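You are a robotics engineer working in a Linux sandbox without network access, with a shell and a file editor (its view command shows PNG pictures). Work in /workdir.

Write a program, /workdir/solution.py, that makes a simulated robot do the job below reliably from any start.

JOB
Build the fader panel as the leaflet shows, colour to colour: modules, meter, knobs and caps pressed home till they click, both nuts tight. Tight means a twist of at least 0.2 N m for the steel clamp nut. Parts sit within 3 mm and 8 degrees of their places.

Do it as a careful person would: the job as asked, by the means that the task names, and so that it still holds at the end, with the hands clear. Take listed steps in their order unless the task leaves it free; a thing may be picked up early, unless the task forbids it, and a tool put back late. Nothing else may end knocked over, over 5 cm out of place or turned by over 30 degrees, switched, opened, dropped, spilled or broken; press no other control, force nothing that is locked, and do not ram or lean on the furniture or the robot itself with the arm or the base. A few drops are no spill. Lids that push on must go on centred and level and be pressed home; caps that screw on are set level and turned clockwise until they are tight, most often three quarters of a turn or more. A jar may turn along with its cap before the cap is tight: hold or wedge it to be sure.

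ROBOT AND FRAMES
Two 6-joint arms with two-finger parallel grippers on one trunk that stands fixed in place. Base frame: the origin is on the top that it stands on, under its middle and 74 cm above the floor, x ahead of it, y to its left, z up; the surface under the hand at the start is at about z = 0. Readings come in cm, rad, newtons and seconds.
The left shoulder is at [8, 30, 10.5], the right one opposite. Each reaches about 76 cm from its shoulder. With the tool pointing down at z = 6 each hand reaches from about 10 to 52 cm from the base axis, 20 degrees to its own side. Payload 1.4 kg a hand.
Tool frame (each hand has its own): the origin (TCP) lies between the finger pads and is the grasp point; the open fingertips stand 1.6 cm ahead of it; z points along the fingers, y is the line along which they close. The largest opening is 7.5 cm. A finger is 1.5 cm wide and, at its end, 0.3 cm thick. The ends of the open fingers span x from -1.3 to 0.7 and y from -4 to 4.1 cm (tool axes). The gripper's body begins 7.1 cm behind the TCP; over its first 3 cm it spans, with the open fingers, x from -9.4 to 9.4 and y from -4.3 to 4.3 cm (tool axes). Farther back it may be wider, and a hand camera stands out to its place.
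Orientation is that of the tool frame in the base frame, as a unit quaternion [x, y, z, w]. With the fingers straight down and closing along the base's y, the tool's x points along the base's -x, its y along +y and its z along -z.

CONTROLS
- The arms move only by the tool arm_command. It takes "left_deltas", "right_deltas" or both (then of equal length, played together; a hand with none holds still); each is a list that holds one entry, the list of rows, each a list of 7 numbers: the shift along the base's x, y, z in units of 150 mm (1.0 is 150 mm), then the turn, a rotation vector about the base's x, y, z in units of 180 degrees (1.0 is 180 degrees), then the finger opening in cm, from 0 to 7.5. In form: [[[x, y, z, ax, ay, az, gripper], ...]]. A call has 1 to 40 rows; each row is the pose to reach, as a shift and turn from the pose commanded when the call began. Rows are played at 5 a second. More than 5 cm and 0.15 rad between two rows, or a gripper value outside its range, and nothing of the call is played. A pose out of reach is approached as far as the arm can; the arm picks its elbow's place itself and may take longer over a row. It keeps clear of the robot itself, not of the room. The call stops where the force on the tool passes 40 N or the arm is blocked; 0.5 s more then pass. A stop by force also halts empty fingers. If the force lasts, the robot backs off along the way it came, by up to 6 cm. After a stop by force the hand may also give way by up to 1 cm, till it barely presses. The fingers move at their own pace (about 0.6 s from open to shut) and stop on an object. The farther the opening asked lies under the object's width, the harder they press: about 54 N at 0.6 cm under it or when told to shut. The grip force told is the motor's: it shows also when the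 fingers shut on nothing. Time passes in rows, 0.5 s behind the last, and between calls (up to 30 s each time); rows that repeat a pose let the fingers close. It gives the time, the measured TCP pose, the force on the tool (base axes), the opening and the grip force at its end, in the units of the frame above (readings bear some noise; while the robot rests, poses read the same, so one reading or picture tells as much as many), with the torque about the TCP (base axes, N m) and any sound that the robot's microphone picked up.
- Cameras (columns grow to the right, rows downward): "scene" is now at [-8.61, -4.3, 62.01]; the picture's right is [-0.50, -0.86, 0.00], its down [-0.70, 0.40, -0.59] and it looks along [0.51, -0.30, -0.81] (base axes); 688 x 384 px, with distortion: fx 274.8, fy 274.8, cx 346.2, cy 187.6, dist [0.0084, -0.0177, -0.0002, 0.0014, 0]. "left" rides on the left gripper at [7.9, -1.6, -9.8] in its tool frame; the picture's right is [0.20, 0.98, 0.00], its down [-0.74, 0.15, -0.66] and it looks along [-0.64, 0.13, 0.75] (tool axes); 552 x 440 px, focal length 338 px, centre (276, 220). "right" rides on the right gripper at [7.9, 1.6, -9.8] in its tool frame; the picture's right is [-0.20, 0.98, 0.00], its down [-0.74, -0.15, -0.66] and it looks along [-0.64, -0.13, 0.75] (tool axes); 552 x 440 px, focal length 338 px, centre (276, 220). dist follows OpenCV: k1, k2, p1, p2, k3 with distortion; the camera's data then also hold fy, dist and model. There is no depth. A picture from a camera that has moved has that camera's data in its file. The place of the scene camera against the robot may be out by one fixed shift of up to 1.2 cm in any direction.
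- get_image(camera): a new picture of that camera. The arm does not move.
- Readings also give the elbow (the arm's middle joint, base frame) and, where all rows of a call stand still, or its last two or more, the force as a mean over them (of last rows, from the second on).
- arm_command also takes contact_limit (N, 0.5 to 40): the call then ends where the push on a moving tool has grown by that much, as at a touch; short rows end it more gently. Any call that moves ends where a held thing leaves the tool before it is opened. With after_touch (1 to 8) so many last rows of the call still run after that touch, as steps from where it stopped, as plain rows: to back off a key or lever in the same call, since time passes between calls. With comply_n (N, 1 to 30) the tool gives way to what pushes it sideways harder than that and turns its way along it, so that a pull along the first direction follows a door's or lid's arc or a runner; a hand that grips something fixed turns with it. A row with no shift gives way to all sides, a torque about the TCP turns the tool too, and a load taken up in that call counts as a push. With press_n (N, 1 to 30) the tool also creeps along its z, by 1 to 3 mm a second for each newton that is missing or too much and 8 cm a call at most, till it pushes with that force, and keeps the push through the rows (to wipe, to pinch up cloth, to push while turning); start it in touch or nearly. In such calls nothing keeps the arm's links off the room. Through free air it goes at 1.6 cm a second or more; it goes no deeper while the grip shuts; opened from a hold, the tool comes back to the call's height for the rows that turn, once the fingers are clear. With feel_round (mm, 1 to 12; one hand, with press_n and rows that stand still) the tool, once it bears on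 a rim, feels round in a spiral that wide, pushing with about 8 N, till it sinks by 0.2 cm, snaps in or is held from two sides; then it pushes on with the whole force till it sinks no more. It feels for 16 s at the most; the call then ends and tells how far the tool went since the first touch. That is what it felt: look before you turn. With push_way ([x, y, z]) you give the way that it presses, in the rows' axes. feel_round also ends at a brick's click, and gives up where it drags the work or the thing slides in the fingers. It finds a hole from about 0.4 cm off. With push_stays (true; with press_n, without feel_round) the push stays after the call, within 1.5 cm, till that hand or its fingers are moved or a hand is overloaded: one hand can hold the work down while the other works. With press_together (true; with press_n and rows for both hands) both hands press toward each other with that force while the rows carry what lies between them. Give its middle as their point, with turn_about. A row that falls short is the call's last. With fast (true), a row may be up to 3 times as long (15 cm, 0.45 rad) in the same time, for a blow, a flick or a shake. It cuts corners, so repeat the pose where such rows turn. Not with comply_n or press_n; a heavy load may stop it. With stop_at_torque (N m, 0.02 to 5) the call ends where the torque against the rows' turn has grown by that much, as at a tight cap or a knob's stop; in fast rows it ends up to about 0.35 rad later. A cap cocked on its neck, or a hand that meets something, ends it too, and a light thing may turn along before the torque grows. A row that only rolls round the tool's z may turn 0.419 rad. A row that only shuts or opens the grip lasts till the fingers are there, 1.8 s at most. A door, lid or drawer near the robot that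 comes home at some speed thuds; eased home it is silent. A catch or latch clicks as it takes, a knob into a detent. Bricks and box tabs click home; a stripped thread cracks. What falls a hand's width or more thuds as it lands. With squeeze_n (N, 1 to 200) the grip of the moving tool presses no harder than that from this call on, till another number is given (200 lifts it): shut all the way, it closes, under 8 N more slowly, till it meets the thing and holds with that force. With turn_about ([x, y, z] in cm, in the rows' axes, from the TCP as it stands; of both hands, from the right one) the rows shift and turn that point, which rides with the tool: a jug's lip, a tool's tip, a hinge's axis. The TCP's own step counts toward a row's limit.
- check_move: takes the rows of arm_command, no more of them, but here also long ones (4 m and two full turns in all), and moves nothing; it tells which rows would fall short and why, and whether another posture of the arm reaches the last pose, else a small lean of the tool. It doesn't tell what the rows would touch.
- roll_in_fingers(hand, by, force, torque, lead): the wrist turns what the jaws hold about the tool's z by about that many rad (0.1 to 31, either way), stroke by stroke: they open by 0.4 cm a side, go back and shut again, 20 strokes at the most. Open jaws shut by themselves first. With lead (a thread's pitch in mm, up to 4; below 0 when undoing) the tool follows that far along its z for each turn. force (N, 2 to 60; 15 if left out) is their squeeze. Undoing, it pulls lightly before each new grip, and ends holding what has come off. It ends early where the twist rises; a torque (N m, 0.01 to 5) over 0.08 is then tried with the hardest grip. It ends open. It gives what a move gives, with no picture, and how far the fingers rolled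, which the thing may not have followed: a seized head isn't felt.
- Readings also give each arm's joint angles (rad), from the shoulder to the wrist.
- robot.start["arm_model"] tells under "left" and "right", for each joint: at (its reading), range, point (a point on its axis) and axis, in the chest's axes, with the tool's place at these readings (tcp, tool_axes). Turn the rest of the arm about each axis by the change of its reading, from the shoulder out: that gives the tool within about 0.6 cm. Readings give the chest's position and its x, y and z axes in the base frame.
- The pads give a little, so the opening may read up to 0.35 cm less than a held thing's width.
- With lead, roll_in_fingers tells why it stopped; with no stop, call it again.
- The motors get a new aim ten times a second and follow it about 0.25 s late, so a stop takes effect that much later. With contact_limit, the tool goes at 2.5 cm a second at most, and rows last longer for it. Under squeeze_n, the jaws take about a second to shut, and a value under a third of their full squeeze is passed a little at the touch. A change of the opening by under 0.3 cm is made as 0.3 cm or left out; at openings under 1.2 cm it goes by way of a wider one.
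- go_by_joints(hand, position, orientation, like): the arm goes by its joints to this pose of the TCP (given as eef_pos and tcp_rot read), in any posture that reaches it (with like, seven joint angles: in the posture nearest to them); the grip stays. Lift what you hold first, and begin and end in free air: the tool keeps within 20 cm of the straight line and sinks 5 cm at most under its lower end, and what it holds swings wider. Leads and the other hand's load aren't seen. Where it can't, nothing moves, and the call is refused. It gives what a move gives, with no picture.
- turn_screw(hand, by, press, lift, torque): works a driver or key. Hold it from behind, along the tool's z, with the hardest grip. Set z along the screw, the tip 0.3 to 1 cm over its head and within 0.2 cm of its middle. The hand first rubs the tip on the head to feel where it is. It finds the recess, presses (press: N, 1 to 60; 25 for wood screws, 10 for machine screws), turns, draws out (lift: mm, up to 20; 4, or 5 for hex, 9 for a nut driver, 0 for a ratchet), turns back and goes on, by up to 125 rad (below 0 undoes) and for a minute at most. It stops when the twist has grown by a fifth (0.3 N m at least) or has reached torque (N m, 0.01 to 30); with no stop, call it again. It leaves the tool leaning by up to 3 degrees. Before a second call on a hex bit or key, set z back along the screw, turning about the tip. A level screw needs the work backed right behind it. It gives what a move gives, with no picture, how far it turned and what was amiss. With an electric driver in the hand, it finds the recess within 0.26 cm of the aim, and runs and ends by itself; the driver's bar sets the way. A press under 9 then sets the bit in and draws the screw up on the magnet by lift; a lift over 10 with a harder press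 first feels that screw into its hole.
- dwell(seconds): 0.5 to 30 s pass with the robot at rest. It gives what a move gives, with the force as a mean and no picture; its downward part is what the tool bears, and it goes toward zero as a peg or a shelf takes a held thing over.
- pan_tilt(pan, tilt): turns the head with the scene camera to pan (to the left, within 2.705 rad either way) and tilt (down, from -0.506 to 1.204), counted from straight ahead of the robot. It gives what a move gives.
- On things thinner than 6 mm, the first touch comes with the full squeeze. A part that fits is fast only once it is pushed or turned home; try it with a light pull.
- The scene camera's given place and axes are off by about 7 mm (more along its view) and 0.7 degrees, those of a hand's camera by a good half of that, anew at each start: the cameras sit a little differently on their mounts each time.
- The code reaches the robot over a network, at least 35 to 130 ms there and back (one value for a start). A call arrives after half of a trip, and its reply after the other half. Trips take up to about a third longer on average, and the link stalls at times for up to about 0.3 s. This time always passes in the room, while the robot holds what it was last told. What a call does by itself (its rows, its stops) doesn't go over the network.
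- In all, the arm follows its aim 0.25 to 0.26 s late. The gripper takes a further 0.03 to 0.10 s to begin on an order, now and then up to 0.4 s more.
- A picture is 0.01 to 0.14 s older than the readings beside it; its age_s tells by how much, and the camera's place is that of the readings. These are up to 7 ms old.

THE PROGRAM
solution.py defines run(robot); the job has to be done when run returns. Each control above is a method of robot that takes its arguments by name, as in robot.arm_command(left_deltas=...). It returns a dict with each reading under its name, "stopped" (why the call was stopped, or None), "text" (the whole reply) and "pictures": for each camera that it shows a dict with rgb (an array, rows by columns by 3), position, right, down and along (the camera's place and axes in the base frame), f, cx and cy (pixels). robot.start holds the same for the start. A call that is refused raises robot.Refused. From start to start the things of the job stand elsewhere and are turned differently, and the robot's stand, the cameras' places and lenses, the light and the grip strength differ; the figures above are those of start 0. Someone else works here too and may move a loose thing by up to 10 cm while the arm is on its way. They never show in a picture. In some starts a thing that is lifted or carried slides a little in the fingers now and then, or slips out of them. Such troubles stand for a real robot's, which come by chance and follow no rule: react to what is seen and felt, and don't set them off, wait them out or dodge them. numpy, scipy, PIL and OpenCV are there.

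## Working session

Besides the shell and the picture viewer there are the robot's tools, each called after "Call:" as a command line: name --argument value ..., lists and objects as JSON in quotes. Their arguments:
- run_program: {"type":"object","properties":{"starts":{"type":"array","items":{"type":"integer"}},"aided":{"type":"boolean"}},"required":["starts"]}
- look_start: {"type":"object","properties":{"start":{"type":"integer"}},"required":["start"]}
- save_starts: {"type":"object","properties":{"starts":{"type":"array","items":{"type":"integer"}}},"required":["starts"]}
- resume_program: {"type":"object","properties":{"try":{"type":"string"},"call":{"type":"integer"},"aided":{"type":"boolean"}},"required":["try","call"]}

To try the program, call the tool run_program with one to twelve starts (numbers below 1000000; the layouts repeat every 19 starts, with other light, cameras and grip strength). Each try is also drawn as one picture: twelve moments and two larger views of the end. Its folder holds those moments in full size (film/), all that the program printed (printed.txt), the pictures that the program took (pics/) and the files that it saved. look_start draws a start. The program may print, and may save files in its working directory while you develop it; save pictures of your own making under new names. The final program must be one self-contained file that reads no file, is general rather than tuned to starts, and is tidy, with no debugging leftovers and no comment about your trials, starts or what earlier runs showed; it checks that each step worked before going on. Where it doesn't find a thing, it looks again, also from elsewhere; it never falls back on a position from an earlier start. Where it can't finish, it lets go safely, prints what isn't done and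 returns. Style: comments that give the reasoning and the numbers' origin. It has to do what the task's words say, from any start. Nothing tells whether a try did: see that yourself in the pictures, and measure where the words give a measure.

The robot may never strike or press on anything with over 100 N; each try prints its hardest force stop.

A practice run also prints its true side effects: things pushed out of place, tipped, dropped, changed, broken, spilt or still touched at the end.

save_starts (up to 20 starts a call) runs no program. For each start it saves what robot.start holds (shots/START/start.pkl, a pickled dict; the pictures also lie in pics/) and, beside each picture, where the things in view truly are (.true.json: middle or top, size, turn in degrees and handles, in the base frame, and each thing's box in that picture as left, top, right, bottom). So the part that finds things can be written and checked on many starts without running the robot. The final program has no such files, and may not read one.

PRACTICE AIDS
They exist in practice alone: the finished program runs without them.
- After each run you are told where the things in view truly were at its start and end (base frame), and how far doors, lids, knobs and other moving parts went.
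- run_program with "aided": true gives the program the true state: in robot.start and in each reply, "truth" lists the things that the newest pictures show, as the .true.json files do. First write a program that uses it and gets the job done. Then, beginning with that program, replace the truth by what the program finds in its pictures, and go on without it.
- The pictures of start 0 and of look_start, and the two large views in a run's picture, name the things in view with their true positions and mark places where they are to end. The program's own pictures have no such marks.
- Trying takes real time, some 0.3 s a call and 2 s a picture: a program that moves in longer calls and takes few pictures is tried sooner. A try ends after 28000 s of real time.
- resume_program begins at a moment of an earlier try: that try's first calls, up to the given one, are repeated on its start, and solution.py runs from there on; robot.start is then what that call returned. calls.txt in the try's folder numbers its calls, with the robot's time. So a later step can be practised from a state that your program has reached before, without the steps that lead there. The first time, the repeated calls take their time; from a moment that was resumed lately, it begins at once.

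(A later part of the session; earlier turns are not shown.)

```bash
cd /workdir && wc -l src/*.py dev/*.py && ls runs
```

```text
   105 src/a_geometry.py
   361 src/b_vision.py
   139 src/c_models.py
   322 src/d_arm.py
   132 src/e_space.py
    28 dev/armfit.py
    27 dev/armfit2.py
    43 dev/ba0.py
    45 dev/ba_c.py
    32 dev/ba_f.py
    57 dev/ba_m.py
    42 dev/base.py
    16 dev/crops.py
    82 dev/exp.py
    11 dev/fkres.py
    30 dev/kin.py
    66 dev/kin2.py
    18 dev/m1.py
    15 dev/mont.py
    13 dev/show.py
    10 dev/step.py
    19 dev/step2.py
    81 dev/survey_exp.py
    52 dev/tools.py
    18 dev/top.py
    18 dev/tri.py
    25 dev/tri2.py
    13 dev/zoom.py
  1820 total
002_start1
003_start0
004_start2
005_start0
005_start10
005_start11
005_start5
006_start13
006_start17
006_start6
007_start0
007_start5
008_start0
008_start5
009_start0
009_start5
010_start0
010_start2
011_start0
012_start11
012_start3
```

```bash
cd /workdir && cat src/a_geometry.py src/b_vision.py
```

```text
import itertools
import time

import cv2
import numpy as np
from scipy.spatial import ConvexHull
from scipy.spatial.transform import Rotation

# ---------------------------------------------------------------------------
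# Poses are 4 x 4 matrices; lengths are in cm, angles in rad.
# ---------------------------------------------------------------------------

DEG = np.pi / 180
EX, EY, EZ = np.eye(3)


def unit(v):
    v = np.asarray(v, float)
    return v / np.maximum(np.linalg.norm(v, axis=-1, keepdims=True), 1e-12)


def rotation(vector):
    return cv2.Rodrigues(np.asarray(vector, float).reshape(3, 1))[0]


def rotation_vector(R):
    return Rotation.from_matrix(R).as_rotvec()


def pose(position=(0, 0, 0), R=None):
    T = np.eye(4)
    T[:3, 3] = position
    if R is not None:
        T[:3, :3] = R
    return T


def flat_pose(x, y, z, yaw=0.0):
    return pose((x, y, z), rotation(yaw * EZ))


def turn(vector):
    return pose(R=rotation(vector))


def inverse(T):
    return pose(-T[:3, :3].T @ T[:3, 3], T[:3, :3].T)


def apply(T, points):
    return np.asarray(points, float) @ T[:3, :3].T + T[:3, 3]


def shifted(T, by):
    """T moved by a vector of the outer frame."""
    return pose(by) @ T


def small_pose(six):
    """The pose of a shift and a rotation vector."""
    return pose(six[:3], rotation(six[3:]))


def six_of(T):
    return np.r_[T[:3, 3], rotation_vector(T[:3, :3])]


def gap(A, B):
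    """Shift and turn, in the outer frame's axes, that bring pose A to pose B."""
    return np.r_[B[:3, 3] - A[:3, 3], rotation_vector(B[:3, :3] @ A[:3, :3].T)]


def nudged(T, six):
    """The converse of gap()."""
    return pose(T[:3, 3] + six[:3], rotation(six[3:]) @ T[:3, :3])


def yaw_of(T):
    return np.arctan2(T[1, 0] - T[0, 1], T[0, 0] + T[1, 1])


def wrap(angle):
    return (angle + np.pi) % (2 * np.pi) - np.pi


def angle_between(a, b):
    return np.arccos(np.clip(unit(a) @ unit(b), -1, 1))


def adjoint(T):
    """Carries small motions (shift, turn) from the axes of T into the outer frame."""
    A = np.zeros((6, 6))
    A[:3, :3] = A[3:, 3:] = T[:3, :3]
    A[:3, 3:] = np.cross(T[:3, 3], T[:3, :3].T).T
    return A


def spread(frame, shift, twist):
    """Covariance of a pose that is uncertain along and about the axes of frame."""
    S = adjoint(frame) * np.r_[np.broadcast_to(shift, 3), np.broadcast_to(twist, 3)]
    return S @ S.T


def carried(T, covariance):
    return adjoint(T) @ covariance @ adjoint(T).T
from a_geometry import *

# ---------------------------------------------------------------------------
# Edge models, and fitting them to a picture.
# ---------------------------------------------------------------------------

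# Across an edge, towards a face of such a colour, this mix of R, G and B grows.
# The mix for blue is nought for the duller blue of the mat.
KEYS = {None: (0, 0, 0), "light": (1, 1, 1), "dark": (-1, -1, -1),
        "red": (1, -0.6, -0.4), "yellow": (0.6, 0.4, -1), "green": (-0.6, 1, -0.4),
        "blue": (-0.2, -1, 0.9), "white": (0, 0, 0)}


class Solid:
    """A convex body, which hides what is behind it and is in the fingers' way."""

    def __init__(self, corners, planes=None):
        self.corners = np.asarray(corners, float)
        if planes is None:
            planes = np.unique(ConvexHull(self.corners).equations.round(5), axis=0)
        self.planes = planes

    def moved(self, T):
        return Solid(apply(T, self.corners), self.planes @ inverse(T))

    def clearance(self, points):
        """A lower bound of the points' distance from the body; below 0 inside it."""
        return (points @ self.planes[:, :3].T + self.planes[:, 3]).max(axis=-1)


def box_solid(low, high):
    planes = np.c_[np.r_[np.eye(3), -np.eye(3)], np.r_[-np.asarray(high, float), low]]
    return Solid(list(itertools.product(*zip(low, high))), planes)


class Shape:
    """Points along the edges of a rigid thing, and its solids.

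    Each point has its edge's direction, the normals of the two faces that meet
    there, a radius (a rounded edge is seen that far out from the point), the way
    into the first face, and colour keys for when the edge is an outline or a crease.
    """

    FIELDS = ("point", "along", "face1", "face2", "inward", "radius", "outline_key",
              "crease_key", "weight")
    VECTORS = ("along", "face1", "face2", "inward")

    def __init__(self, step=0.4):
        self.step = step
        self.solids = []
        for name in self.FIELDS:
            setattr(self, name, np.zeros(0 if name in ("radius", "weight") else (0, 3)))

    def add(self, point, along, face1, face2, inward, radius=0.0, outline=None, crease=None,
            weight=1.0):
        n = len(point)
        # The points of one edge share their errors, so a long edge counts less per point.
        values = (point, along, face1, face2, inward, radius, KEYS[outline], KEYS[crease],
                  weight / np.sqrt(n))
        for name, value in zip(self.FIELDS, values):
            old = getattr(self, name)
            setattr(self, name, np.concatenate([old, np.broadcast_to(value, (n,) + old.shape[1:])]))

    def line(self, a, b, face1, face2, inward=None, **style):
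        a, b = np.asarray(a, float), np.asarray(b, float)
        n = max(2, int(np.linalg.norm(b - a) / self.step + 0.437))
        share = (np.arange(n) + 1.0) / (n + 1)
        inward = -np.asarray(face2, float) if inward is None else inward
        self.add(a + share[:, None] * (b - a), unit(b - a), face1, face2, inward, **style)

    def rectangle(self, x0, x1, y0, y1, z):
        """The sides of a level rectangle, each with its outward normal."""
        return [((x0, y0, z), (x0, y1, z), -EX), ((x1, y0, z), (x1, y1, z), EX),
                ((x0, y0, z), (x1, y0, z), -EY), ((x0, y1, z), (x1, y1, z), EY)]

    def box(self, x0, x1, y0, y1, z0, z1, colour=None, crease=None, round_by=0.0, edges="tsb",
            weight=1.0):
        """A block; edges tells which count: top, sides (the upright ones), bottom."""
        self.solids.append(box_solid((x0, y0, z0), (x1, y1, z1)))
        r = round_by
        x0, x1, y0, y1 = x0 + r, x1 - r, y0 + r, y1 - r
        style = dict(radius=r, outline=colour, weight=weight)
        for letter, z, up in (("t", z1 - r, EZ), ("b", z0 + r, -EZ)):
            if letter in edges:
                for a, b, out in self.rectangle(x0, x1, y0, y1, z):
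                    self.line(a, b, up, out, crease=crease if letter == "t" else None, **style)
        if "s" in edges:
            for (x, nx), (y, ny) in itertools.product(((x0, -EX), (x1, EX)), ((y0, -EY), (y1, EY))):
                self.line((x, y, z0 + r), (x, y, z1 - r), nx, ny, **style)

    def patch(self, x0, x1, y0, y1, z, colour, up=EZ, weight=1.0):
        """A rectangle printed on a level face."""
        for a, b, out in self.rectangle(x0, x1, y0, y1, z):
            self.line(a, b, up, up, inward=-out, crease=colour, weight=weight)

    def pocket(self, x0, x1, y0, y1, z):
        """The rim of a recess, whose walls are darker than the face round it."""
        for a, b, out in self.rectangle(x0, x1, y0, y1, z):
            self.line(a, b, EZ, -out, outline="light", crease="light")

    def round_points(self, x, y, z, radius):
        n = max(12, 4 * int(2 * np.pi * radius / self.step / 4 + 0.437))
        angle = np.arange(n) * 2 * np.pi / n
        out = np.c_[np.cos(angle), np.sin(angle), np.zeros(n)]
        return (x, y, z) + radius * out, np.cross(EZ, out), out

    def ring(self, x, y, z, radius, up=EZ, weight=1.0, **style):
        """The rim of a round end."""
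        point, along, out = self.round_points(x, y, z, radius)
        self.add(point, along, up, out, -out, weight=2 * weight, **style)

    def disc(self, x, y, z, radius, colour, up=EZ, weight=1.0):
        """A round mark or hole on a level face."""
        point, along, out = self.round_points(x, y, z, radius)
        self.add(point, along, up, up, -out, crease=colour, weight=2 * weight)

    def shaft(self, x, y, z0, z1, radius, colour=None, weight=1.0):
        """The side of a cylinder, which is seen as two outlines."""
        for side in (1, -1):
            self.line((x, y, z0), (x, y, z1), np.zeros(3), np.zeros(3), radius=side * radius,
                      outline=colour, weight=weight)
        angle = np.arange(12) * np.pi / 6
        self.solids.append(Solid([(x + radius * np.cos(a), y + radius * np.sin(a), z)
                                  for a in angle for z in (z0, z1)]))

    def moved(self, T):
        out = Shape(self.step)
        for name in self.FIELDS:
            value = getattr(self, name)
            setattr(out, name, value @ T[:3, :3].T if name in self.VECTORS else value)
        out.point = apply(T, self.point)
        out.solids = [solid.moved(T) for solid in self.solids]
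        return out

    @classmethod
    def joined(cls, shapes):
        out = cls()
        for name in cls.FIELDS:
            setattr(out, name, np.concatenate([getattr(s, name) for s in shapes]))
        out.solids = [solid for s in shapes for solid in s.solids]
        return out


def hidden(points, solids, grow):
    """Which points (camera frame) lie behind one of the solids, each grown by grow."""
    if not solids or not len(points):
        return np.zeros(len(points), bool)
    planes = np.concatenate([s.planes for s in solids]).astype(np.float32)
    first = np.cumsum([0] + [len(s.planes) for s in solids[:-1]])
    rate = planes[:, :3] @ points.T.astype(np.float32)
    rate[np.abs(rate) < 1e-6] = 1e-6
    share = (grow - planes[:, 3:]) / rate
    enter = np.maximum.reduceat(np.where(rate < 0, share, 0), first)
    leave = np.minimum.reduceat(np.where(rate > 0, share, 1), first)
    return (enter < leave).any(axis=0)


class Picture:
    """An image with its lens. blockers are solids in the camera's frame, such as the fingers."""

    def __init__(self, data):
        self.rgb = np.asarray(data["rgb"], np.float32)
        self.soft = cv2.GaussianBlur(self.rgb, (0, 0), 0.7)
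        self.height, self.width = self.rgb.shape[:2]
        self.focal = np.array([data["f"], data.get("fy", data["f"])], float)
        self.centre = np.array([data["cx"], data["cy"]]) - 0.5
        self.dist = np.asarray(data["dist"], float) if "dist" in data else None
        axes = np.c_[data["right"], data["down"], data["along"]]
        self.given = pose(data["position"], Rotation.from_matrix(axes).as_matrix())
        self.camera = self.given
        self.blockers = []
        self.blind = np.zeros((self.height, self.width), bool)
        grey = self.soft.mean(axis=2)
        self.grain = max(0.15, 1.5 * float(np.median(np.abs(np.diff(grey, axis=1)))))

    def project(self, points):
        xy = points[..., :2] / np.maximum(points[..., 2:], 0.5)
        if self.dist is not None:
            k1, k2, p1, p2, k3 = self.dist
            x, y = xy[..., 0], xy[..., 1]
            r2 = np.minimum(x * x + y * y, 3.0)
            bulge = 1 + r2 * (k1 + r2 * (k2 + r2 * k3))
            xy = np.stack([x * bulge + 2 * p1 * x * y + p2 * (r2 + 2 * x * x),
                           y * bulge + p1 * (r2 + 2 * y * y) + 2 * p2 * x * y], axis=-1)
        return xy * self.focal + self.centre

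    def pixel(self, points):
        """Where points of the base frame appear."""
        return self.project(apply(inverse(self.camera), points))

    def on_level(self, pixel, z):
        """The point at height z (base frame) that a pixel shows."""
        xy = (np.asarray(pixel, float) - self.centre) / self.focal
        if self.dist is not None:
            xy = cv2.undistortPoints(xy.reshape(1, 1, 2), np.eye(3), self.dist).ravel()
        ray = self.camera[:3, :3] @ np.r_[xy, 1]
        return self.camera[:3, 3] + ray * (z - self.camera[2, 3]) / min(ray[2], -1e-3)

    def inside(self, uv, border=3):
        ok = ((uv >= border) & (uv <= (self.width - 1 - border, self.height - 1 - border))).all(-1)
        at = np.clip(np.rint(uv), 0, (self.width - 1, self.height - 1)).astype(int)
        return ok & ~self.blind[at[..., 1], at[..., 0]]

    def sample(self, uv, image=None):
        """Colours at an array (n, m, 2) of places."""
        image = self.soft if image is None else image
        return cv2.remap(image, uv.astype(np.float32), None, cv2.INTER_LINEAR,
                         borderMode=cv2.BORDER_REPLICATE)


class Edges:
    """The edge points of a shape that a picture shows when the shape is at T (camera frame)."""

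    def __init__(self, picture, shape, T, blockers=(), anywhere=False):
        R = T[:3, :3].T
        point, along = apply(T, shape.point), shape.along @ R
        face1, face2, inward = shape.face1 @ R, shape.face2 @ R, shape.inward @ R
        sight = unit(point)
        seen1, seen2 = -(face1 * sight).sum(1), -(face2 * sight).sum(1)
        across = unit(np.cross(along, sight))
        curved = ~shape.face1.any(axis=1)
        outline = curved | (seen1 * seen2 < 0)
        away = np.where(curved, np.sign(shape.radius), np.sign(((face1 + face2) * across).sum(1)))
        point = point + across * (away * np.abs(shape.radius) * outline)[:, None]
        inward = np.where(outline[:, None], -across * away[:, None], inward)
        # A face seen edge-on brings two edges too close together to tell apart.
        keep = curved | (np.maximum(seen1, seen2) > 0.15)
        keep &= outline | ((shape.radius == 0) & (np.minimum(seen1, seen2) > 0.12))
        keep &= (point[:, 2] > 2) & (np.abs((along * sight).sum(1)) < 0.97)
        if not anywhere:
            keep &= picture.inside(picture.project(point))
        index = np.flatnonzero(keep)
        near = point[index] - 0.05 * sight[index]
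        covered = hidden(near, [s.moved(T) for s in shape.solids], -0.02)
        covered |= hidden(near - 0.25 * sight[index], list(blockers), 0.08)
        covered |= hidden(point[index], picture.blockers, 0.09)
        self.index = index = index[~covered]
        self.point, self.weight, self.outline = point[index], shape.weight[index], outline[index]
        self.uv = picture.project(self.point)
        self.tangent = unit(picture.project(self.point + 0.01 * along[index]) - self.uv)
        normal = self.tangent[:, ::-1] * (1, -1)
        into = picture.project(self.point + 0.01 * inward[index]) - self.uv
        self.normal = normal * np.where((normal * into).sum(1) < 0, -1, 1)[:, None]
        self.key = unit(np.where(self.outline[:, None], shape.outline_key[index],
                                 shape.crease_key[index]))
        # How far each point moves across its edge, in pixels, for a small motion of the shape.
        depth = self.point[:, 2:]
        scaled = self.normal * picture.focal
        pull = np.c_[scaled, -(scaled * self.point[:, :2] / depth).sum(1)] / depth
        self.motion = np.c_[pull, np.cross(self.point, pull)]

    def __len__(self):
        return len(self.index)

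    def profiles(self, picture, reach):
        """Edge strength (0 to 1) and raw contrast at half-pixel steps across each edge."""
        steps = np.arange(-2 * reach - 1, 2 * reach + 2) * 0.5
        places = self.uv[:, None] + steps[None, :, None] * self.normal[:, None]
        colour = sum(picture.sample(places + k * self.tangent[:, None]) for k in (-1.5, 0, 1.5)) / 3
        change = colour[:, 2:] - colour[:, :-2]
        contrast = np.linalg.norm(change, axis=2)
        keyed = np.einsum("nsc,nc->ns", change, self.key)
        contrast[(keyed < 0.1 * contrast) & self.key.any(axis=1)[:, None]] = 0
        contrast[~picture.inside(places[:, 1:-1], 1)] = 0
        # What counts as a clear edge scales with the grain and with the brightness there.
        clear = 2.5 * picture.grain + 0.025 * colour[:, 1:-1].mean(axis=2)
        return steps[1:-1], contrast ** 2 / (contrast ** 2 + 2 * clear ** 2), contrast

    def match(self, picture, doubt):
        """Offset of the likeliest edge from each point, and its strength."""
        doubt = np.broadcast_to(doubt, len(self))
        steps, strength, contrast = self.profiles(picture, int(min(12, 2 + 2.5 * doubt.max())))
        peak = np.zeros_like(contrast, bool)
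        peak[:, 1:-1] = (contrast[:, 1:-1] > contrast[:, :-2]) & (contrast[:, 1:-1] >= contrast[:, 2:])
        merit = peak * strength * contrast ** 0.5 * np.exp(-0.5 * (steps / doubt[:, None]) ** 2)
        best = np.clip(merit.argmax(axis=1), 1, len(steps) - 2)
        row = np.arange(len(self))
        a, b, c = (contrast[row, best + k] for k in (-1, 0, 1))
        offset = steps[best] + np.clip(0.25 * (c - a) / np.maximum(2 * b - a - c, 1e-6), -0.25, 0.25)
        return offset, strength[row, best] * peak[row, best]


def root(covariance):
    values, vectors = np.linalg.eigh(covariance)
    return vectors * np.sqrt(np.maximum(values, 1e-14))


class Fit:
    """A shape's pose T in the camera's frame, from its edges and a prior (T0, covariance).

    support is the share of the visible edge points that found an edge where the fit
    puts them, count their number; information tells what the picture alone fixes.
    """

    NOISE = 0.35  # px: error of one whole edge

    def __init__(self, picture, shape, T0, covariance, blockers=(), start=None, search=True):
        self.T, self.covariance = T0 if start is None else start, covariance
        self.support, self.count, self.information = 0.0, 0, np.zeros((6, 6))
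        S = root(covariance)
        z = np.zeros(6) if start is None else np.linalg.solve(S, six_of(start @ inverse(T0)))
        doubts = (1.5, 1.0, 0.8, 0.8) if search else (2.5, 1.5, 1.0, 0.8, 0.8)
        for round_ in range(2 * search + len(doubts)):
            edges = Edges(picture, shape, self.T, blockers)
            if len(edges) < 6:
                return
            J = edges.motion @ S
            if round_ < 2 * search:
                step = self.search(picture, edges, J, z, 1.0 if round_ == 0 else 0.4)
            else:
                doubt = doubts[round_ - 2 * search]
                offset, strength = edges.match(picture, doubt)
                step = np.zeros(6)
                for _ in range(4):
                    miss = (offset - J @ step) / (0.7 * doubt)
                    w = edges.weight * strength / (1 + miss ** 2) ** 2 / self.NOISE ** 2
                    H = J.T @ (w[:, None] * J) + np.eye(6)
                    step = np.linalg.solve(H, J.T @ (w * offset) - z)
            z = z + step
            self.T = small_pose(S @ step) @ self.T
        self.covariance = S @ np.linalg.solve(H, S.T)
        self.information = edges.motion.T @ (w[:, None] * edges.motion)
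        self.strain = float(np.linalg.norm(z))
        self.edges, self.found = edges, strength * (np.abs(offset - J @ step) < 1.0)
        self.count = len(edges)
        self.support = float(np.average(self.found, weights=edges.weight))

    @staticmethod
    def search(picture, edges, J, z, width):
        """The step that puts most points on edges: a random search that narrows down."""
        pick = np.unique(np.linspace(0, len(edges) - 1, 400).astype(int))
        size = width * np.linalg.norm(J, axis=1)
        reach = int(np.clip(3 * np.percentile(size, 80) + 2, 3, 45))
        strength = edges.profiles(picture, reach)[1][pick]
        J, weight, row = J[pick], edges.weight[pick] * len(edges) / len(pick), np.arange(len(pick))
        random = np.random.default_rng(0)
        best, steps = np.zeros((1, 6)), random.normal(size=(1500, 6)) * width
        # Directions in which the points move much are narrowed first.
        gain, axes = np.linalg.eigh(J.T @ J / len(J))
        for blur in np.geomspace(max(0.8, reach / 7), 0.6, 5):
            table = cv2.GaussianBlur(strength, (2 * int(5 * blur) + 1, 1), 2 * blur, sigmaY=0.1,
                                     borderType=cv2.BORDER_CONSTANT) * np.sqrt(max(1, blur))
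            steps = np.r_[best, steps]
            at = np.clip(np.rint(2 * (steps @ J.T + reach)).astype(int), 0, 4 * reach)
            score = table[row, at] @ weight - 0.25 * ((steps + z) ** 2).sum(1)
            best = steps[np.argsort(-score)[:12]]
            jitter = np.minimum(0.5 * width, 0.6 * blur / np.sqrt(gain + 1e-9))
            steps = np.repeat(best, 50, axis=0) + (random.normal(size=(600, 6)) * jitter) @ axes.T
        return best[0]


def best_fit(picture, shape, T0, covariance, blockers=(), tries=6, enough=0.7):
    """Fit() from several starts, for a prior so wide that it may lock on the wrong edges."""
    random, S = np.random.default_rng(1), root(covariance)
    best = Fit(picture, shape, T0, covariance, blockers)
    for _ in range(tries - 1):
        if best.support >= enough:
            break
        fit = Fit(picture, shape, T0, covariance, blockers, start=small_pose(S @ random.normal(size=6)) @ T0)
        best = max(best, fit, key=lambda f: f.support * min(f.count, 60))
    return best
```

```bash
cd /workdir && cat src/c_models.py src/d_arm.py
```

```text
from b_vision import *

# ---------------------------------------------------------------------------
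# The things of the job. Sizes are triangulated from hand camera pictures.
# Each frame has its origin in the middle of the thing's underside, z up.
# ---------------------------------------------------------------------------

COLOURS = ("red", "yellow", "blue", "green")  # the bays, from left (+y) to right
MAT = 1.0  # top of the parts board over the table
DECK = 4.37  # top of the console over the table
BAY_FLOOR = 1.95
BAY_Y = {colour: (1.5 - i) * 4.2 for i, colour in enumerate(COLOURS)}
PLATE = 2.68  # top of a module's face plate
POST_X = {"knob": 5.3, "fader": -2.58, "key": -6.7}
STUD_X, STUD_Y, STUD_TOP = 8.3, 9.7, 7.0
METER_X, METER_Y = -2.0, -13.3


def console_shape():
    """Origin on the table under the middle of the four bays; the studs are towards +x."""
    s = Shape(0.5)
    s.box(-10.19, 10.19, -17.19, 11.19, MAT, DECK)
    s.solids = [box_solid((x0, -17.19, MAT), (x1, 11.19, DECK)) for x0, x1 in ((-10.19, -7.57), (7.57, 10.19))]
    walls = [11.19]
    for colour, y in BAY_Y.items():
        s.pocket(-7.57, 7.57, y - 1.87, y + 1.87, DECK)
        s.patch(-1.02, 5.02, y - 0.42, y + 0.42, BAY_FLOOR, "light", weight=0.5)
        s.patch(-9.97, -8.85, y - 1.71, y + 1.71, DECK, colour)
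        walls += [y + 1.87, y - 1.87]
    walls.append(-17.19)
    s.solids += [box_solid((-10.19, a, MAT), (10.19, b, DECK)) for a, b in zip(walls[1::2], walls[::2])]
    s.pocket(METER_X - 3.37, METER_X + 3.37, METER_Y - 2.37, METER_Y + 2.37, DECK)
    for side in (1, -1):
        s.shaft(STUD_X, side * STUD_Y, DECK, STUD_TOP - 0.1, 0.295, weight=0.5)
    return s


def module_shape(colour):
    s = Shape(0.4)
    s.box(-8.6, 8.6, -2.04, 2.04, PLATE - 0.2, PLATE, colour="light", edges="t")
    s.box(-7.45, 7.45, -1.78, 1.78, 0, PLATE - 0.2, edges="sb", weight=0.5)
    s.box(0.63, 2.55, -1.275, 1.275, PLATE - 0.05, 4.165, colour=colour, round_by=0.05, edges="ts")
    for a, b, out in s.rectangle(0.63, 2.55, -1.275, 1.275, PLATE):
        s.line(a, b, out, out, inward=EZ, crease=colour, weight=0.3)
    x = POST_X["key"]
    s.box(x - 0.715, x + 0.715, -0.715, 0.715, PLATE, 2.75, colour="dark", edges="tb")
    s.box(x - 0.24, x + 0.24, -0.24, 0.24, 2.75, 3.435, colour=colour)
    x = POST_X["fader"]
    s.patch(x - 2.56, x + 2.56, -0.165, 0.165, PLATE, "dark")
    s.patch(x - 0.72, x + 0.72, -0.4, 0.4, PLATE + 0.03, "dark")
    s.solids.append(box_solid((x - 0.45, -0.15, PLATE), (x + 0.45, 0.15, 3.5)))
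    s.ring(POST_X["knob"], 0, 2.875, 0.553)
    s.shaft(POST_X["knob"], 0, 2.875, 3.6, 0.3, weight=0.2)
    return s


def meter_shape():
    s = Shape(0.4)
    s.box(-3.6, 3.6, -2.58, 2.58, 1.91, 3.49, round_by=0.19)
    s.box(-3.26, 3.26, -2.26, 2.26, 0, 1.91, edges="sb")
    s.patch(-0.9, 2.89, -2.207, 2.207, 3.49, "light")
    s.step = 0.2
    s.disc(-2.1, 0, 3.49, 0.36, "light")
    return s


def bar_shape():
    s = Shape(0.5)
    s.box(-1.0, 1.0, -10.79, 10.79, 0, 0.88)
    s.step = 0.2
    for side in (1, -1):
        s.disc(0, side * STUD_Y, 0.88, 0.34, "dark")
    return s


def gripper_solids(opening):
    """What the hand camera sees of fingers and gripper, in the tool's frame."""
    tip = [(0.78, -0.08, 1.45), (0.78, 0.3, 1.45), (-0.55, -0.08, 1.4), (-0.55, 0.3, 1.4)]
    knee = [(0.78, 0.76, -1.38), (0.78, 0.05, -1.38), (-2.9, 0.05, -1.38), (-1, 0.76, -1.38)]
    base = [(0.78, 2.45, -5), (0.78, 2.45, -7), (0.78, 0.25, -7), (-7, 0.25, -6), (-7, 0.25, -7), (-3, 2.45, -7)]
    solids = [box_solid((-5, -7, -9), (0.85, 7, -6.4))]
    for side in (1, -1):
        solids += [Solid((np.array(part) + (0, opening / 2, 0)) * (1, side, 1)) for part in (tip + knee, knee + base)]
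    return solids


def finger_shape(hand, opening):
    """The edges of the fingers that the hand camera sees clearly; it sits off to one side."""
    s = Shape(0.25)
    near = 1 if hand == "right" else -1
    for side in (1, -1):
        out = side * EY

        def edge(a, b, face1, face2):
            a, b = ((np.array(p) + (0, opening / 2, 0)) * (1, side, 1) for p in (a, b))
            s.line(a, b, unit(face1), unit(face2))

        edge((0.73, 0.277, 1.4), (0.73, 0.735, -1.38), EX, out + 0.2 * EZ - 0.4 * EX)
        edge((0.73, 0.735, -1.38), (0.73, 2.3, -5.09), EX, out + 0.5 * EZ - 0.4 * EX)
        if side != near or opening > 4:
            edge((-0.54, -0.056, 1.4), (-5.2, 0.23, -4), -out, EZ - EX)
            edge((0.73, -0.056, 1.4), (-0.54, -0.056, 1.4), -out, EZ)
        elif opening < 2.2:
            edge((0.73, -0.056, 1.4), (0.73, 0.28, -5.2), EX, -out)
    return s


def knob_shape(colour):
    s = Shape(0.15)
    s.shaft(0, 0, 1.0, 1.6, 0.8, colour)
    s.shaft(0, 0, 0, 1.0, 0.8, "dark", weight=0.5)
    s.ring(0, 0, 1.7, 0.7, outline=colour)
    s.ring(0, 0, 0, 0.8, up=-EZ, outline="dark", weight=0.5)
    point, along, out = s.round_points(0, 0, 1.0, 0.8)
    s.add(point, along, out, out, EZ, crease=colour)
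    return s


def fader_shape(colour):
    s = Shape(0.15)
    s.box(-1.2, 1.2, -0.7, 0.7, 0, 1.3, colour=colour, round_by=0.05)
    s.patch(-0.13, 0.13, -0.62, 0.62, 1.3, "light")
    return s


def key_shape(colour):
    s = Shape(0.15)
    s.box(-0.95, 0.95, -0.95, 0.95, 0, 1.1, colour=colour, round_by=0.05)
    s.patch(-0.55, 0.55, -0.55, 0.55, 1.1, "light")
    return s


def nut_shape():
    s = Shape(0.2)
    s.shaft(0, 0, 0, 1.3, 1.3)
    s.ring(0, 0, 1.3, 1.3)
    s.ring(0, 0, 0, 1.3, up=-EZ)
    s.disc(0, 0, 1.3, 0.3, None, weight=0.5)
    return s
from c_models import *

# ---------------------------------------------------------------------------
# An arm: where it truly is, and how to get it to a pose in spite of friction.
# ---------------------------------------------------------------------------

OPEN = 7.5
TIP = 1.48  # the fingertips' place along the tool's z, from touching the console


class Chain:
    """The arm's joints, from robot.start["arm_model"]."""

    MOVING = [0, 1, 3, 4, 5, 6]  # the third of the seven readings is a dummy

    def __init__(self, start, hand):
        model = start["arm_model"][hand]
        chest = pose(start["chest position"], np.array(start["chest axes"]).T)
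        self.at, self.range = (np.array(model[k])[self.MOVING] for k in ("at", "range"))
        self.points = apply(chest, np.array(model["point"])[self.MOVING])
        self.axes = unit(np.array(model["axis"])[self.MOVING] @ chest[:3, :3].T)
        axes = Rotation.from_matrix(np.array(model["tool_axes"]).T).as_matrix()
        self.tool = chest @ pose(model["tcp"], axes)
        # With these readings the upper arm stands upright and the rest points along +x.
        self.square = np.array([0, 0, np.pi / 2, 0, np.pi / 2, 0])
        tool, axes, points = self.frames(self.square)
        self.sign = np.sign([axes[0, 2], axes[1, 1], axes[2, 1], axes[3, 1], axes[4, 2], axes[5, 0]])
        self.foot = points[0]
        wrist = np.array([points[4, 0], points[0, 1], points[5, 2]])
        self.wrist_in_tool = apply(inverse(tool), wrist)
        self.tool_axes = tool[:3, :3]
        # The arm's plane as complex numbers: outward + 1j * upward.
        plane = [complex(p[0] - self.foot[0], p[2]) for p in (*points[1:4], wrist)]
        self.shoulder, self.links = plane[0], np.diff(plane)

    def frames(self, q):
        """The tool's pose, and each joint's axis and a point on it."""
        R, t = np.eye(3), np.zeros(3)
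        axes, points = np.empty((6, 3)), np.empty((6, 3))
        for j, angle in enumerate(np.asarray(q) - self.at):
            axes[j], points[j] = R @ self.axes[j], R @ self.points[j] + t
            R = R @ rotation(self.axes[j] * angle)
            t = points[j] - R @ self.points[j]
        return pose(t, R) @ self.tool, axes, points

    def forward(self, q):
        return self.frames(q)[0]

    def jacobian(self, q, point=None):
        """Shift of a point (the TCP if none is given) and turn, per rad of each joint."""
        T, axes, points = self.frames(q)
        return np.r_[np.cross(axes, (T[:3, 3] if point is None else point) - points).T, axes.T]

    def solve(self, T):
        """Joint angles (elbow up) for a tool pose, or None if the arm is too short."""
        w = apply(T, self.wrist_in_tool) - self.foot
        heading = np.arctan2(w[1], w[0])
        R = rotation(-heading * EZ) @ T[:3, :3] @ self.tool_axes.T
        pitch = np.arctan2(-R[2, 0], R[0, 0])
        swing = np.arcsin(np.clip(R[1, 0], -1, 1))
        roll = np.arctan2(-R[1, 2], R[1, 1])
        upper, fore, hand = self.links
        span = complex(np.hypot(w[0], w[1]), w[2] + self.foot[2]) - self.shoulder - hand * np.exp(-1j * pitch)
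        bend = (abs(span) ** 2 - abs(upper) ** 2 - abs(fore) ** 2) / (2 * abs(upper) * abs(fore))
        if abs(bend) >= 1:
            return None
        elbow = np.arccos(bend) + np.angle(fore / upper)
        lift = np.angle((upper + fore * np.exp(-1j * elbow)) / span)
        return self.square + self.sign * [heading, lift, elbow, wrap(pitch - lift - elbow), swing, roll]

    def weight_torque(self, q):
        """Rough torque (N m) of the arm's own weight on each joint; it only scales the sag."""
        T, axes, p = self.frames(q)
        centres = np.array([(p[1] + p[2]) / 2, (p[2] + p[3]) / 2, p[3], p[4], apply(T, -11 * EZ)])
        weights = np.triu(np.tile([13.7, 9.8, 4.4, 3.9, 8.8], (6, 1)), -1)
        levers = weights @ centres - weights.sum(1)[:, None] * p
        return (axes[:, 1] * levers[:, 0] - axes[:, 0] * levers[:, 1]) / 100


class Calibration:
    """What lies between the joint readings and the true poses of tool and camera.

    A state is (readings, the side of its backlash that each joint is on).
    """

    ZERO, FOOT, SAG, LASH, MOUNT = (slice(k, k + 6) for k in range(0, 30, 6))
    # Usual values and their spread. The task gives 2 to 6 degrees for the tool and about
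    # 4 mm for the camera; sag (rad per N m) and backlash are from pictures of the console.
    USUAL = np.r_[np.zeros(12), np.array([0, 0, 0, 0.4, 0.7, 0]) * DEG,
                  np.array([0.15, 0.04, 0.02, 0.05, 0.08, 0.09]) * DEG, np.zeros(6)]
    SPREAD = np.r_[np.array([1.5, 1.5, 1.5, 2.5, 2.5, 2.5]) * DEG, 1.0, 1.0, 0.6, np.full(3, 0.25 * DEG),
                   np.array([0.001, 0.05, 0.08, 0.3, 0.3, 0.1]) * DEG, np.full(6, 0.05 * DEG),
                   np.full(3, 0.3), np.full(3, 0.3 * DEG)]
    # The right camera in its tool frame; the left one is its mirror image.
    RIGHT_MOUNT = small_pose(np.array([7.87, 1.623, -9.853, -0.5154, -0.6319, 1.6895]))

    def __init__(self, chain, hand):
        self.chain = chain
        self.design = self.RIGHT_MOUNT
        if hand == "left":
            self.design = np.diag([1, -1, 1, 1]) @ self.design @ np.diag([-1, 1, 1, 1])
        self.value, self.covariance = self.USUAL.copy(), np.diag(self.SPREAD ** 2)
        self.sightings = []

    @property
    def mount(self):
        return self.design @ small_pose(self.value[self.MOUNT])

    def slack(self, q, side):
        """True joint angles less their readings."""
        v = self.value
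        return v[self.ZERO] + v[self.SAG] * self.chain.weight_torque(q) - v[self.LASH] * side

    def tool(self, q, side=0.0):
        return small_pose(self.value[self.FOOT]) @ self.chain.forward(q + self.slack(q, side))

    def true_joints(self, T):
        return self.chain.solve(inverse(small_pose(self.value[self.FOOT])) @ T)

    def readings(self, T):
        """The joint readings with which the tool truly is at T, or None."""
        q = self.true_joints(T)
        return None if q is None else q - self.slack(q - self.value[self.ZERO], 0.0)

    def expect(self, state, place):
        """A thing's pose in the camera, its change with each parameter, and its scatter.

        A state of None stands for a thing that is at that place in the tool's frame.
        """
        if state is None:
            J = np.c_[np.zeros((6, 24)), -np.eye(6)]
            return inverse(self.mount) @ place, J, spread(inverse(self.mount), 0.06, 0.25 * DEG)
        q, side = state
        back = inverse(self.tool(q, side) @ self.mount)
        joints = -adjoint(back @ small_pose(self.value[self.FOOT])) @ self.chain.jacobian(
            q + self.slack(q, side), np.zeros(3))
        J = np.c_[joints, -adjoint(back), joints * self.chain.weight_torque(q), -joints * side, -np.eye(6)]
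        # The readings come in steps of 0.1 degrees.
        scatter = joints @ joints.T * (0.06 * DEG) ** 2 + spread(np.eye(4), 0.02, 0.03 * DEG)
        return back @ place, J, scatter

    def prior(self, state, place):
        T, J, scatter = self.expect(state, place)
        return T, J @ self.covariance @ J.T + scatter

    def learn(self, state, place, fit):
        """Adds a sighting of a thing whose place is known, and solves for all of them anew."""
        self.sightings.append((state, place, fit.T, np.linalg.inv(fit.information + 1e-3 * np.eye(6))))
        del self.sightings[12:-40]
        for _ in range(3 if len(self.sightings) < 8 else 1):
            H, g = np.diag(self.SPREAD ** -2), (self.USUAL - self.value) / self.SPREAD ** 2
            for state, place, seen, blur in self.sightings:
                T, J, scatter = self.expect(state, place)
                miss, W = six_of(seen @ inverse(T)), np.linalg.inv(scatter + blur)
                if seen is not fit.T:
                    W = W / max(1.0, miss @ W @ miss / 20)
                H, g = H + J.T @ W @ J, g + J.T @ W @ miss
            self.covariance = np.linalg.inv(H)
            self.value = self.value + self.covariance @ g


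class Arm:
    """Drives one arm by its joints.

    A joint follows its command (aim) only when that leads it by more than its friction
    allows, so every move is commanded that much farther. The lead that each joint needs,
    backwards and forwards, is learnt from where the moves end.
    """

    DRAG = np.array([0.007, 0.016, 0.012, 0.009, 0.012, 0.009])  # rad, from step responses
    STIFFNESS = np.array([80, 85, 75, 7, 7, 7.0])  # N m per rad, from pressing on the console
    SLIP = 0.0025  # rad: scatter of the place where a joint sticks again
    STEP = np.array([4.6, 0.14])  # a row may go 5 cm and 0.15 rad
    SUBSETS = np.array(list(itertools.product((0, 1), repeat=6)), bool)[1:]

    def __init__(self, robot, hand):
        self.robot, self.hand = robot, hand
        self.chain = Chain(robot.start, hand)
        self.model = Calibration(self.chain, hand)
        self.q, self.side = self.joints_in(robot.start), np.zeros(6)
        self.aim, self.aim_known = self.q.copy(), False
        self.leads = np.array([-self.DRAG, self.DRAG])
        self.grip = OPEN
        self.read(robot.start)

    def joints_in(self, reply):
        return np.array(reply[self.hand + "_joint angles"])[Chain.MOVING]

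    @property
    def lash(self):
        return np.maximum(self.model.value[Calibration.LASH], 2e-4)

    @property
    def state(self):
        return self.q.copy(), self.side.copy()

    @property
    def here(self):
        """The joint readings that stand for the present pose, backlash taken out."""
        return self.q - self.lash * self.side

    @property
    def tool(self):
        return self.model.tool(self.q, self.side)

    def moved_to(self, q):
        self.side = np.clip(self.side + (q - self.q) / self.lash, -1, 1)
        self.q = q

    def read(self, reply):
        self.reply = reply
        self.moved_to(self.joints_in(reply))
        self.opening = reply[self.hand + "_opening"]
        self.force = np.array(reply.get(self.hand + "_mean force", reply[self.hand + "_wrist_force"]))
        return reply

    def set_aim(self, aim):
        """Commands the joints outright; rows only tell changes, and stops and presses alter the command."""
        T = self.chain.forward(aim)
        self.read(self.robot.go_by_joints(hand=self.hand, position=T[:3, 3].tolist(),
                                          orientation=Rotation.from_matrix(T[:3, :3]).as_quat().tolist(),
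                                          like=np.insert(aim, 2, 0.0).tolist()))
        self.aim, self.aim_known = np.array(aim), not self.reply["stopped"]

    def relax(self):
        """Takes all push off the joints."""
        self.set_aim(np.clip(self.q + self.leads.mean(axis=0), *(self.chain.range + (0.01, -0.01)).T))

    def command(self, aims, free=True, **options):
        """Plays joint commands as rows. free tells that the tool touches nothing at the end."""
        steps, last = [], self.aim
        for aim in aims:
            size = np.linalg.norm((self.chain.jacobian((aim + last) / 2) @ (aim - last)).reshape(2, 3), axis=1)
            n = int(max(1.03 * size / self.STEP)) + 1
            steps += [last + (aim - last) * k / n for k in range(1, n + 1)]
            last = aim
        before = self.q
        for first in range(0, len(steps), 40):
            part, origin = steps[first:first + 40], self.chain.forward(self.aim)
            rows = [np.r_[gap(origin, self.chain.forward(aim)) / np.repeat([15, np.pi], 3), self.grip].tolist()
                    for aim in part]
            reply = self.robot.arm_command(**{self.hand + "_deltas": [rows]}, **options)
            if not reply["stopped"]:
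                for aim in part[:-1]:
                    self.moved_to(np.clip(self.q, aim - self.leads[1], aim - self.leads[0]))
            self.aim = part[-1].copy()
            self.read(reply)
            if reply["stopped"] or "press_n" in options:
                self.aim, self.aim_known = self.q.copy(), False
                return reply
        if free and self.aim_known:
            lead = self.aim - self.q
            for way, sign in enumerate((-1, 1)):
                # A joint that slid shows its lead; one that should have shows that it needs more.
                shown = ((np.abs(self.q - before) > 0.003) & (sign * self.side > 0.5) & (sign * lead > 0)
                         | (sign * (lead - self.leads[way]) > 0))
                change = np.clip(lead - self.leads[way], -0.008, 0.008)
                self.leads[way] += 0.5 * shown * change
        return reply

    def leading(self, path):
        """The commands with which the joints pass along a path of readings."""
        aims, last, aim = [], self.here, self.q + self.leads.mean(axis=0)
        for q in path:
            moves = np.abs(q - last) > 0.001
            aim = np.where(moves, q + np.where(q > last, self.leads[1] + self.lash, self.leads[0] - self.lash), aim)
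            last = np.where(moves, q, last)
            aims.append(aim)
        return aims

    def follow(self, path, **options):
        if not self.aim_known:
            self.relax()
        return self.command(self.leading(path), **options)

    def reaches(self, T, margin=0.05):
        """The readings for a pose, if no joint comes nearer than margin to its end."""
        q = self.model.readings(T)
        if q is None or (q < self.chain.range[:, 0] + margin).any() or (q > self.chain.range[:, 1] - margin).any():
            return None
        return q

    def line(self, goal, step=1.5, origin=None):
        """The readings along the straight line to a pose; None if it leaves the arm's reach."""
        origin = self.tool if origin is None else origin
        way = gap(origin, goal)
        n = int(max(np.linalg.norm(way[:3]) / step, np.linalg.norm(way[3:]) / 0.1)) + 1
        path = [self.reaches(nudged(origin, way * k / n), 0.015) for k in range(1, n + 1)]
        return None if any(q is None for q in path) else path

    def settle(self, goal, shift=0.1, twist=1.0 * DEG, point=np.zeros(3), tries=6):
        """Small corrections until a point of the tool is near its goal; both bounds may be per axis."""
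        q = self.model.readings(goal)
        bounds = np.r_[np.broadcast_to(shift, 3), np.broadcast_to(twist, 3)]
        J = self.chain.jacobian(q, apply(self.chain.forward(q), point)) / bounds[:, None]
        for attempt in range(tries + 1):
            miss = J @ (q - self.here)
            if miss @ miss < 1 or attempt == tries:
                return bool(miss @ miss < 1)
            # Each joint that is moved adds its scatter, so only those move that are worth it.
            best = np.inf
            for joints in self.SUBSETS:
                A = J[:, joints]
                change = np.linalg.solve(A.T @ A + np.eye(joints.sum()) / 0.05 ** 2, A.T @ miss)
                cost = ((miss - A @ change) ** 2).sum() + (A ** 2).sum() * self.SLIP ** 2
                if cost < best and np.abs(change).min() > 0.0011:
                    best, step = cost, np.eye(6)[:, joints] @ change
            if best == np.inf:
                return True
            self.follow([self.here + step])

    def set_grip(self, opening, **options):
        self.grip = float(np.clip(opening, 0, OPEN))
        return self.command([self.aim], free=False, **options)

    def picture(self):
        picture = Picture(self.robot.get_image(camera=self.hand)["pictures"][self.hand])
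        picture.state = self.state
        picture.camera = self.tool @ self.model.mount
        back = inverse(self.model.mount)
        picture.blockers = [solid.moved(back) for solid in gripper_solids(self.opening)]
        return picture
```

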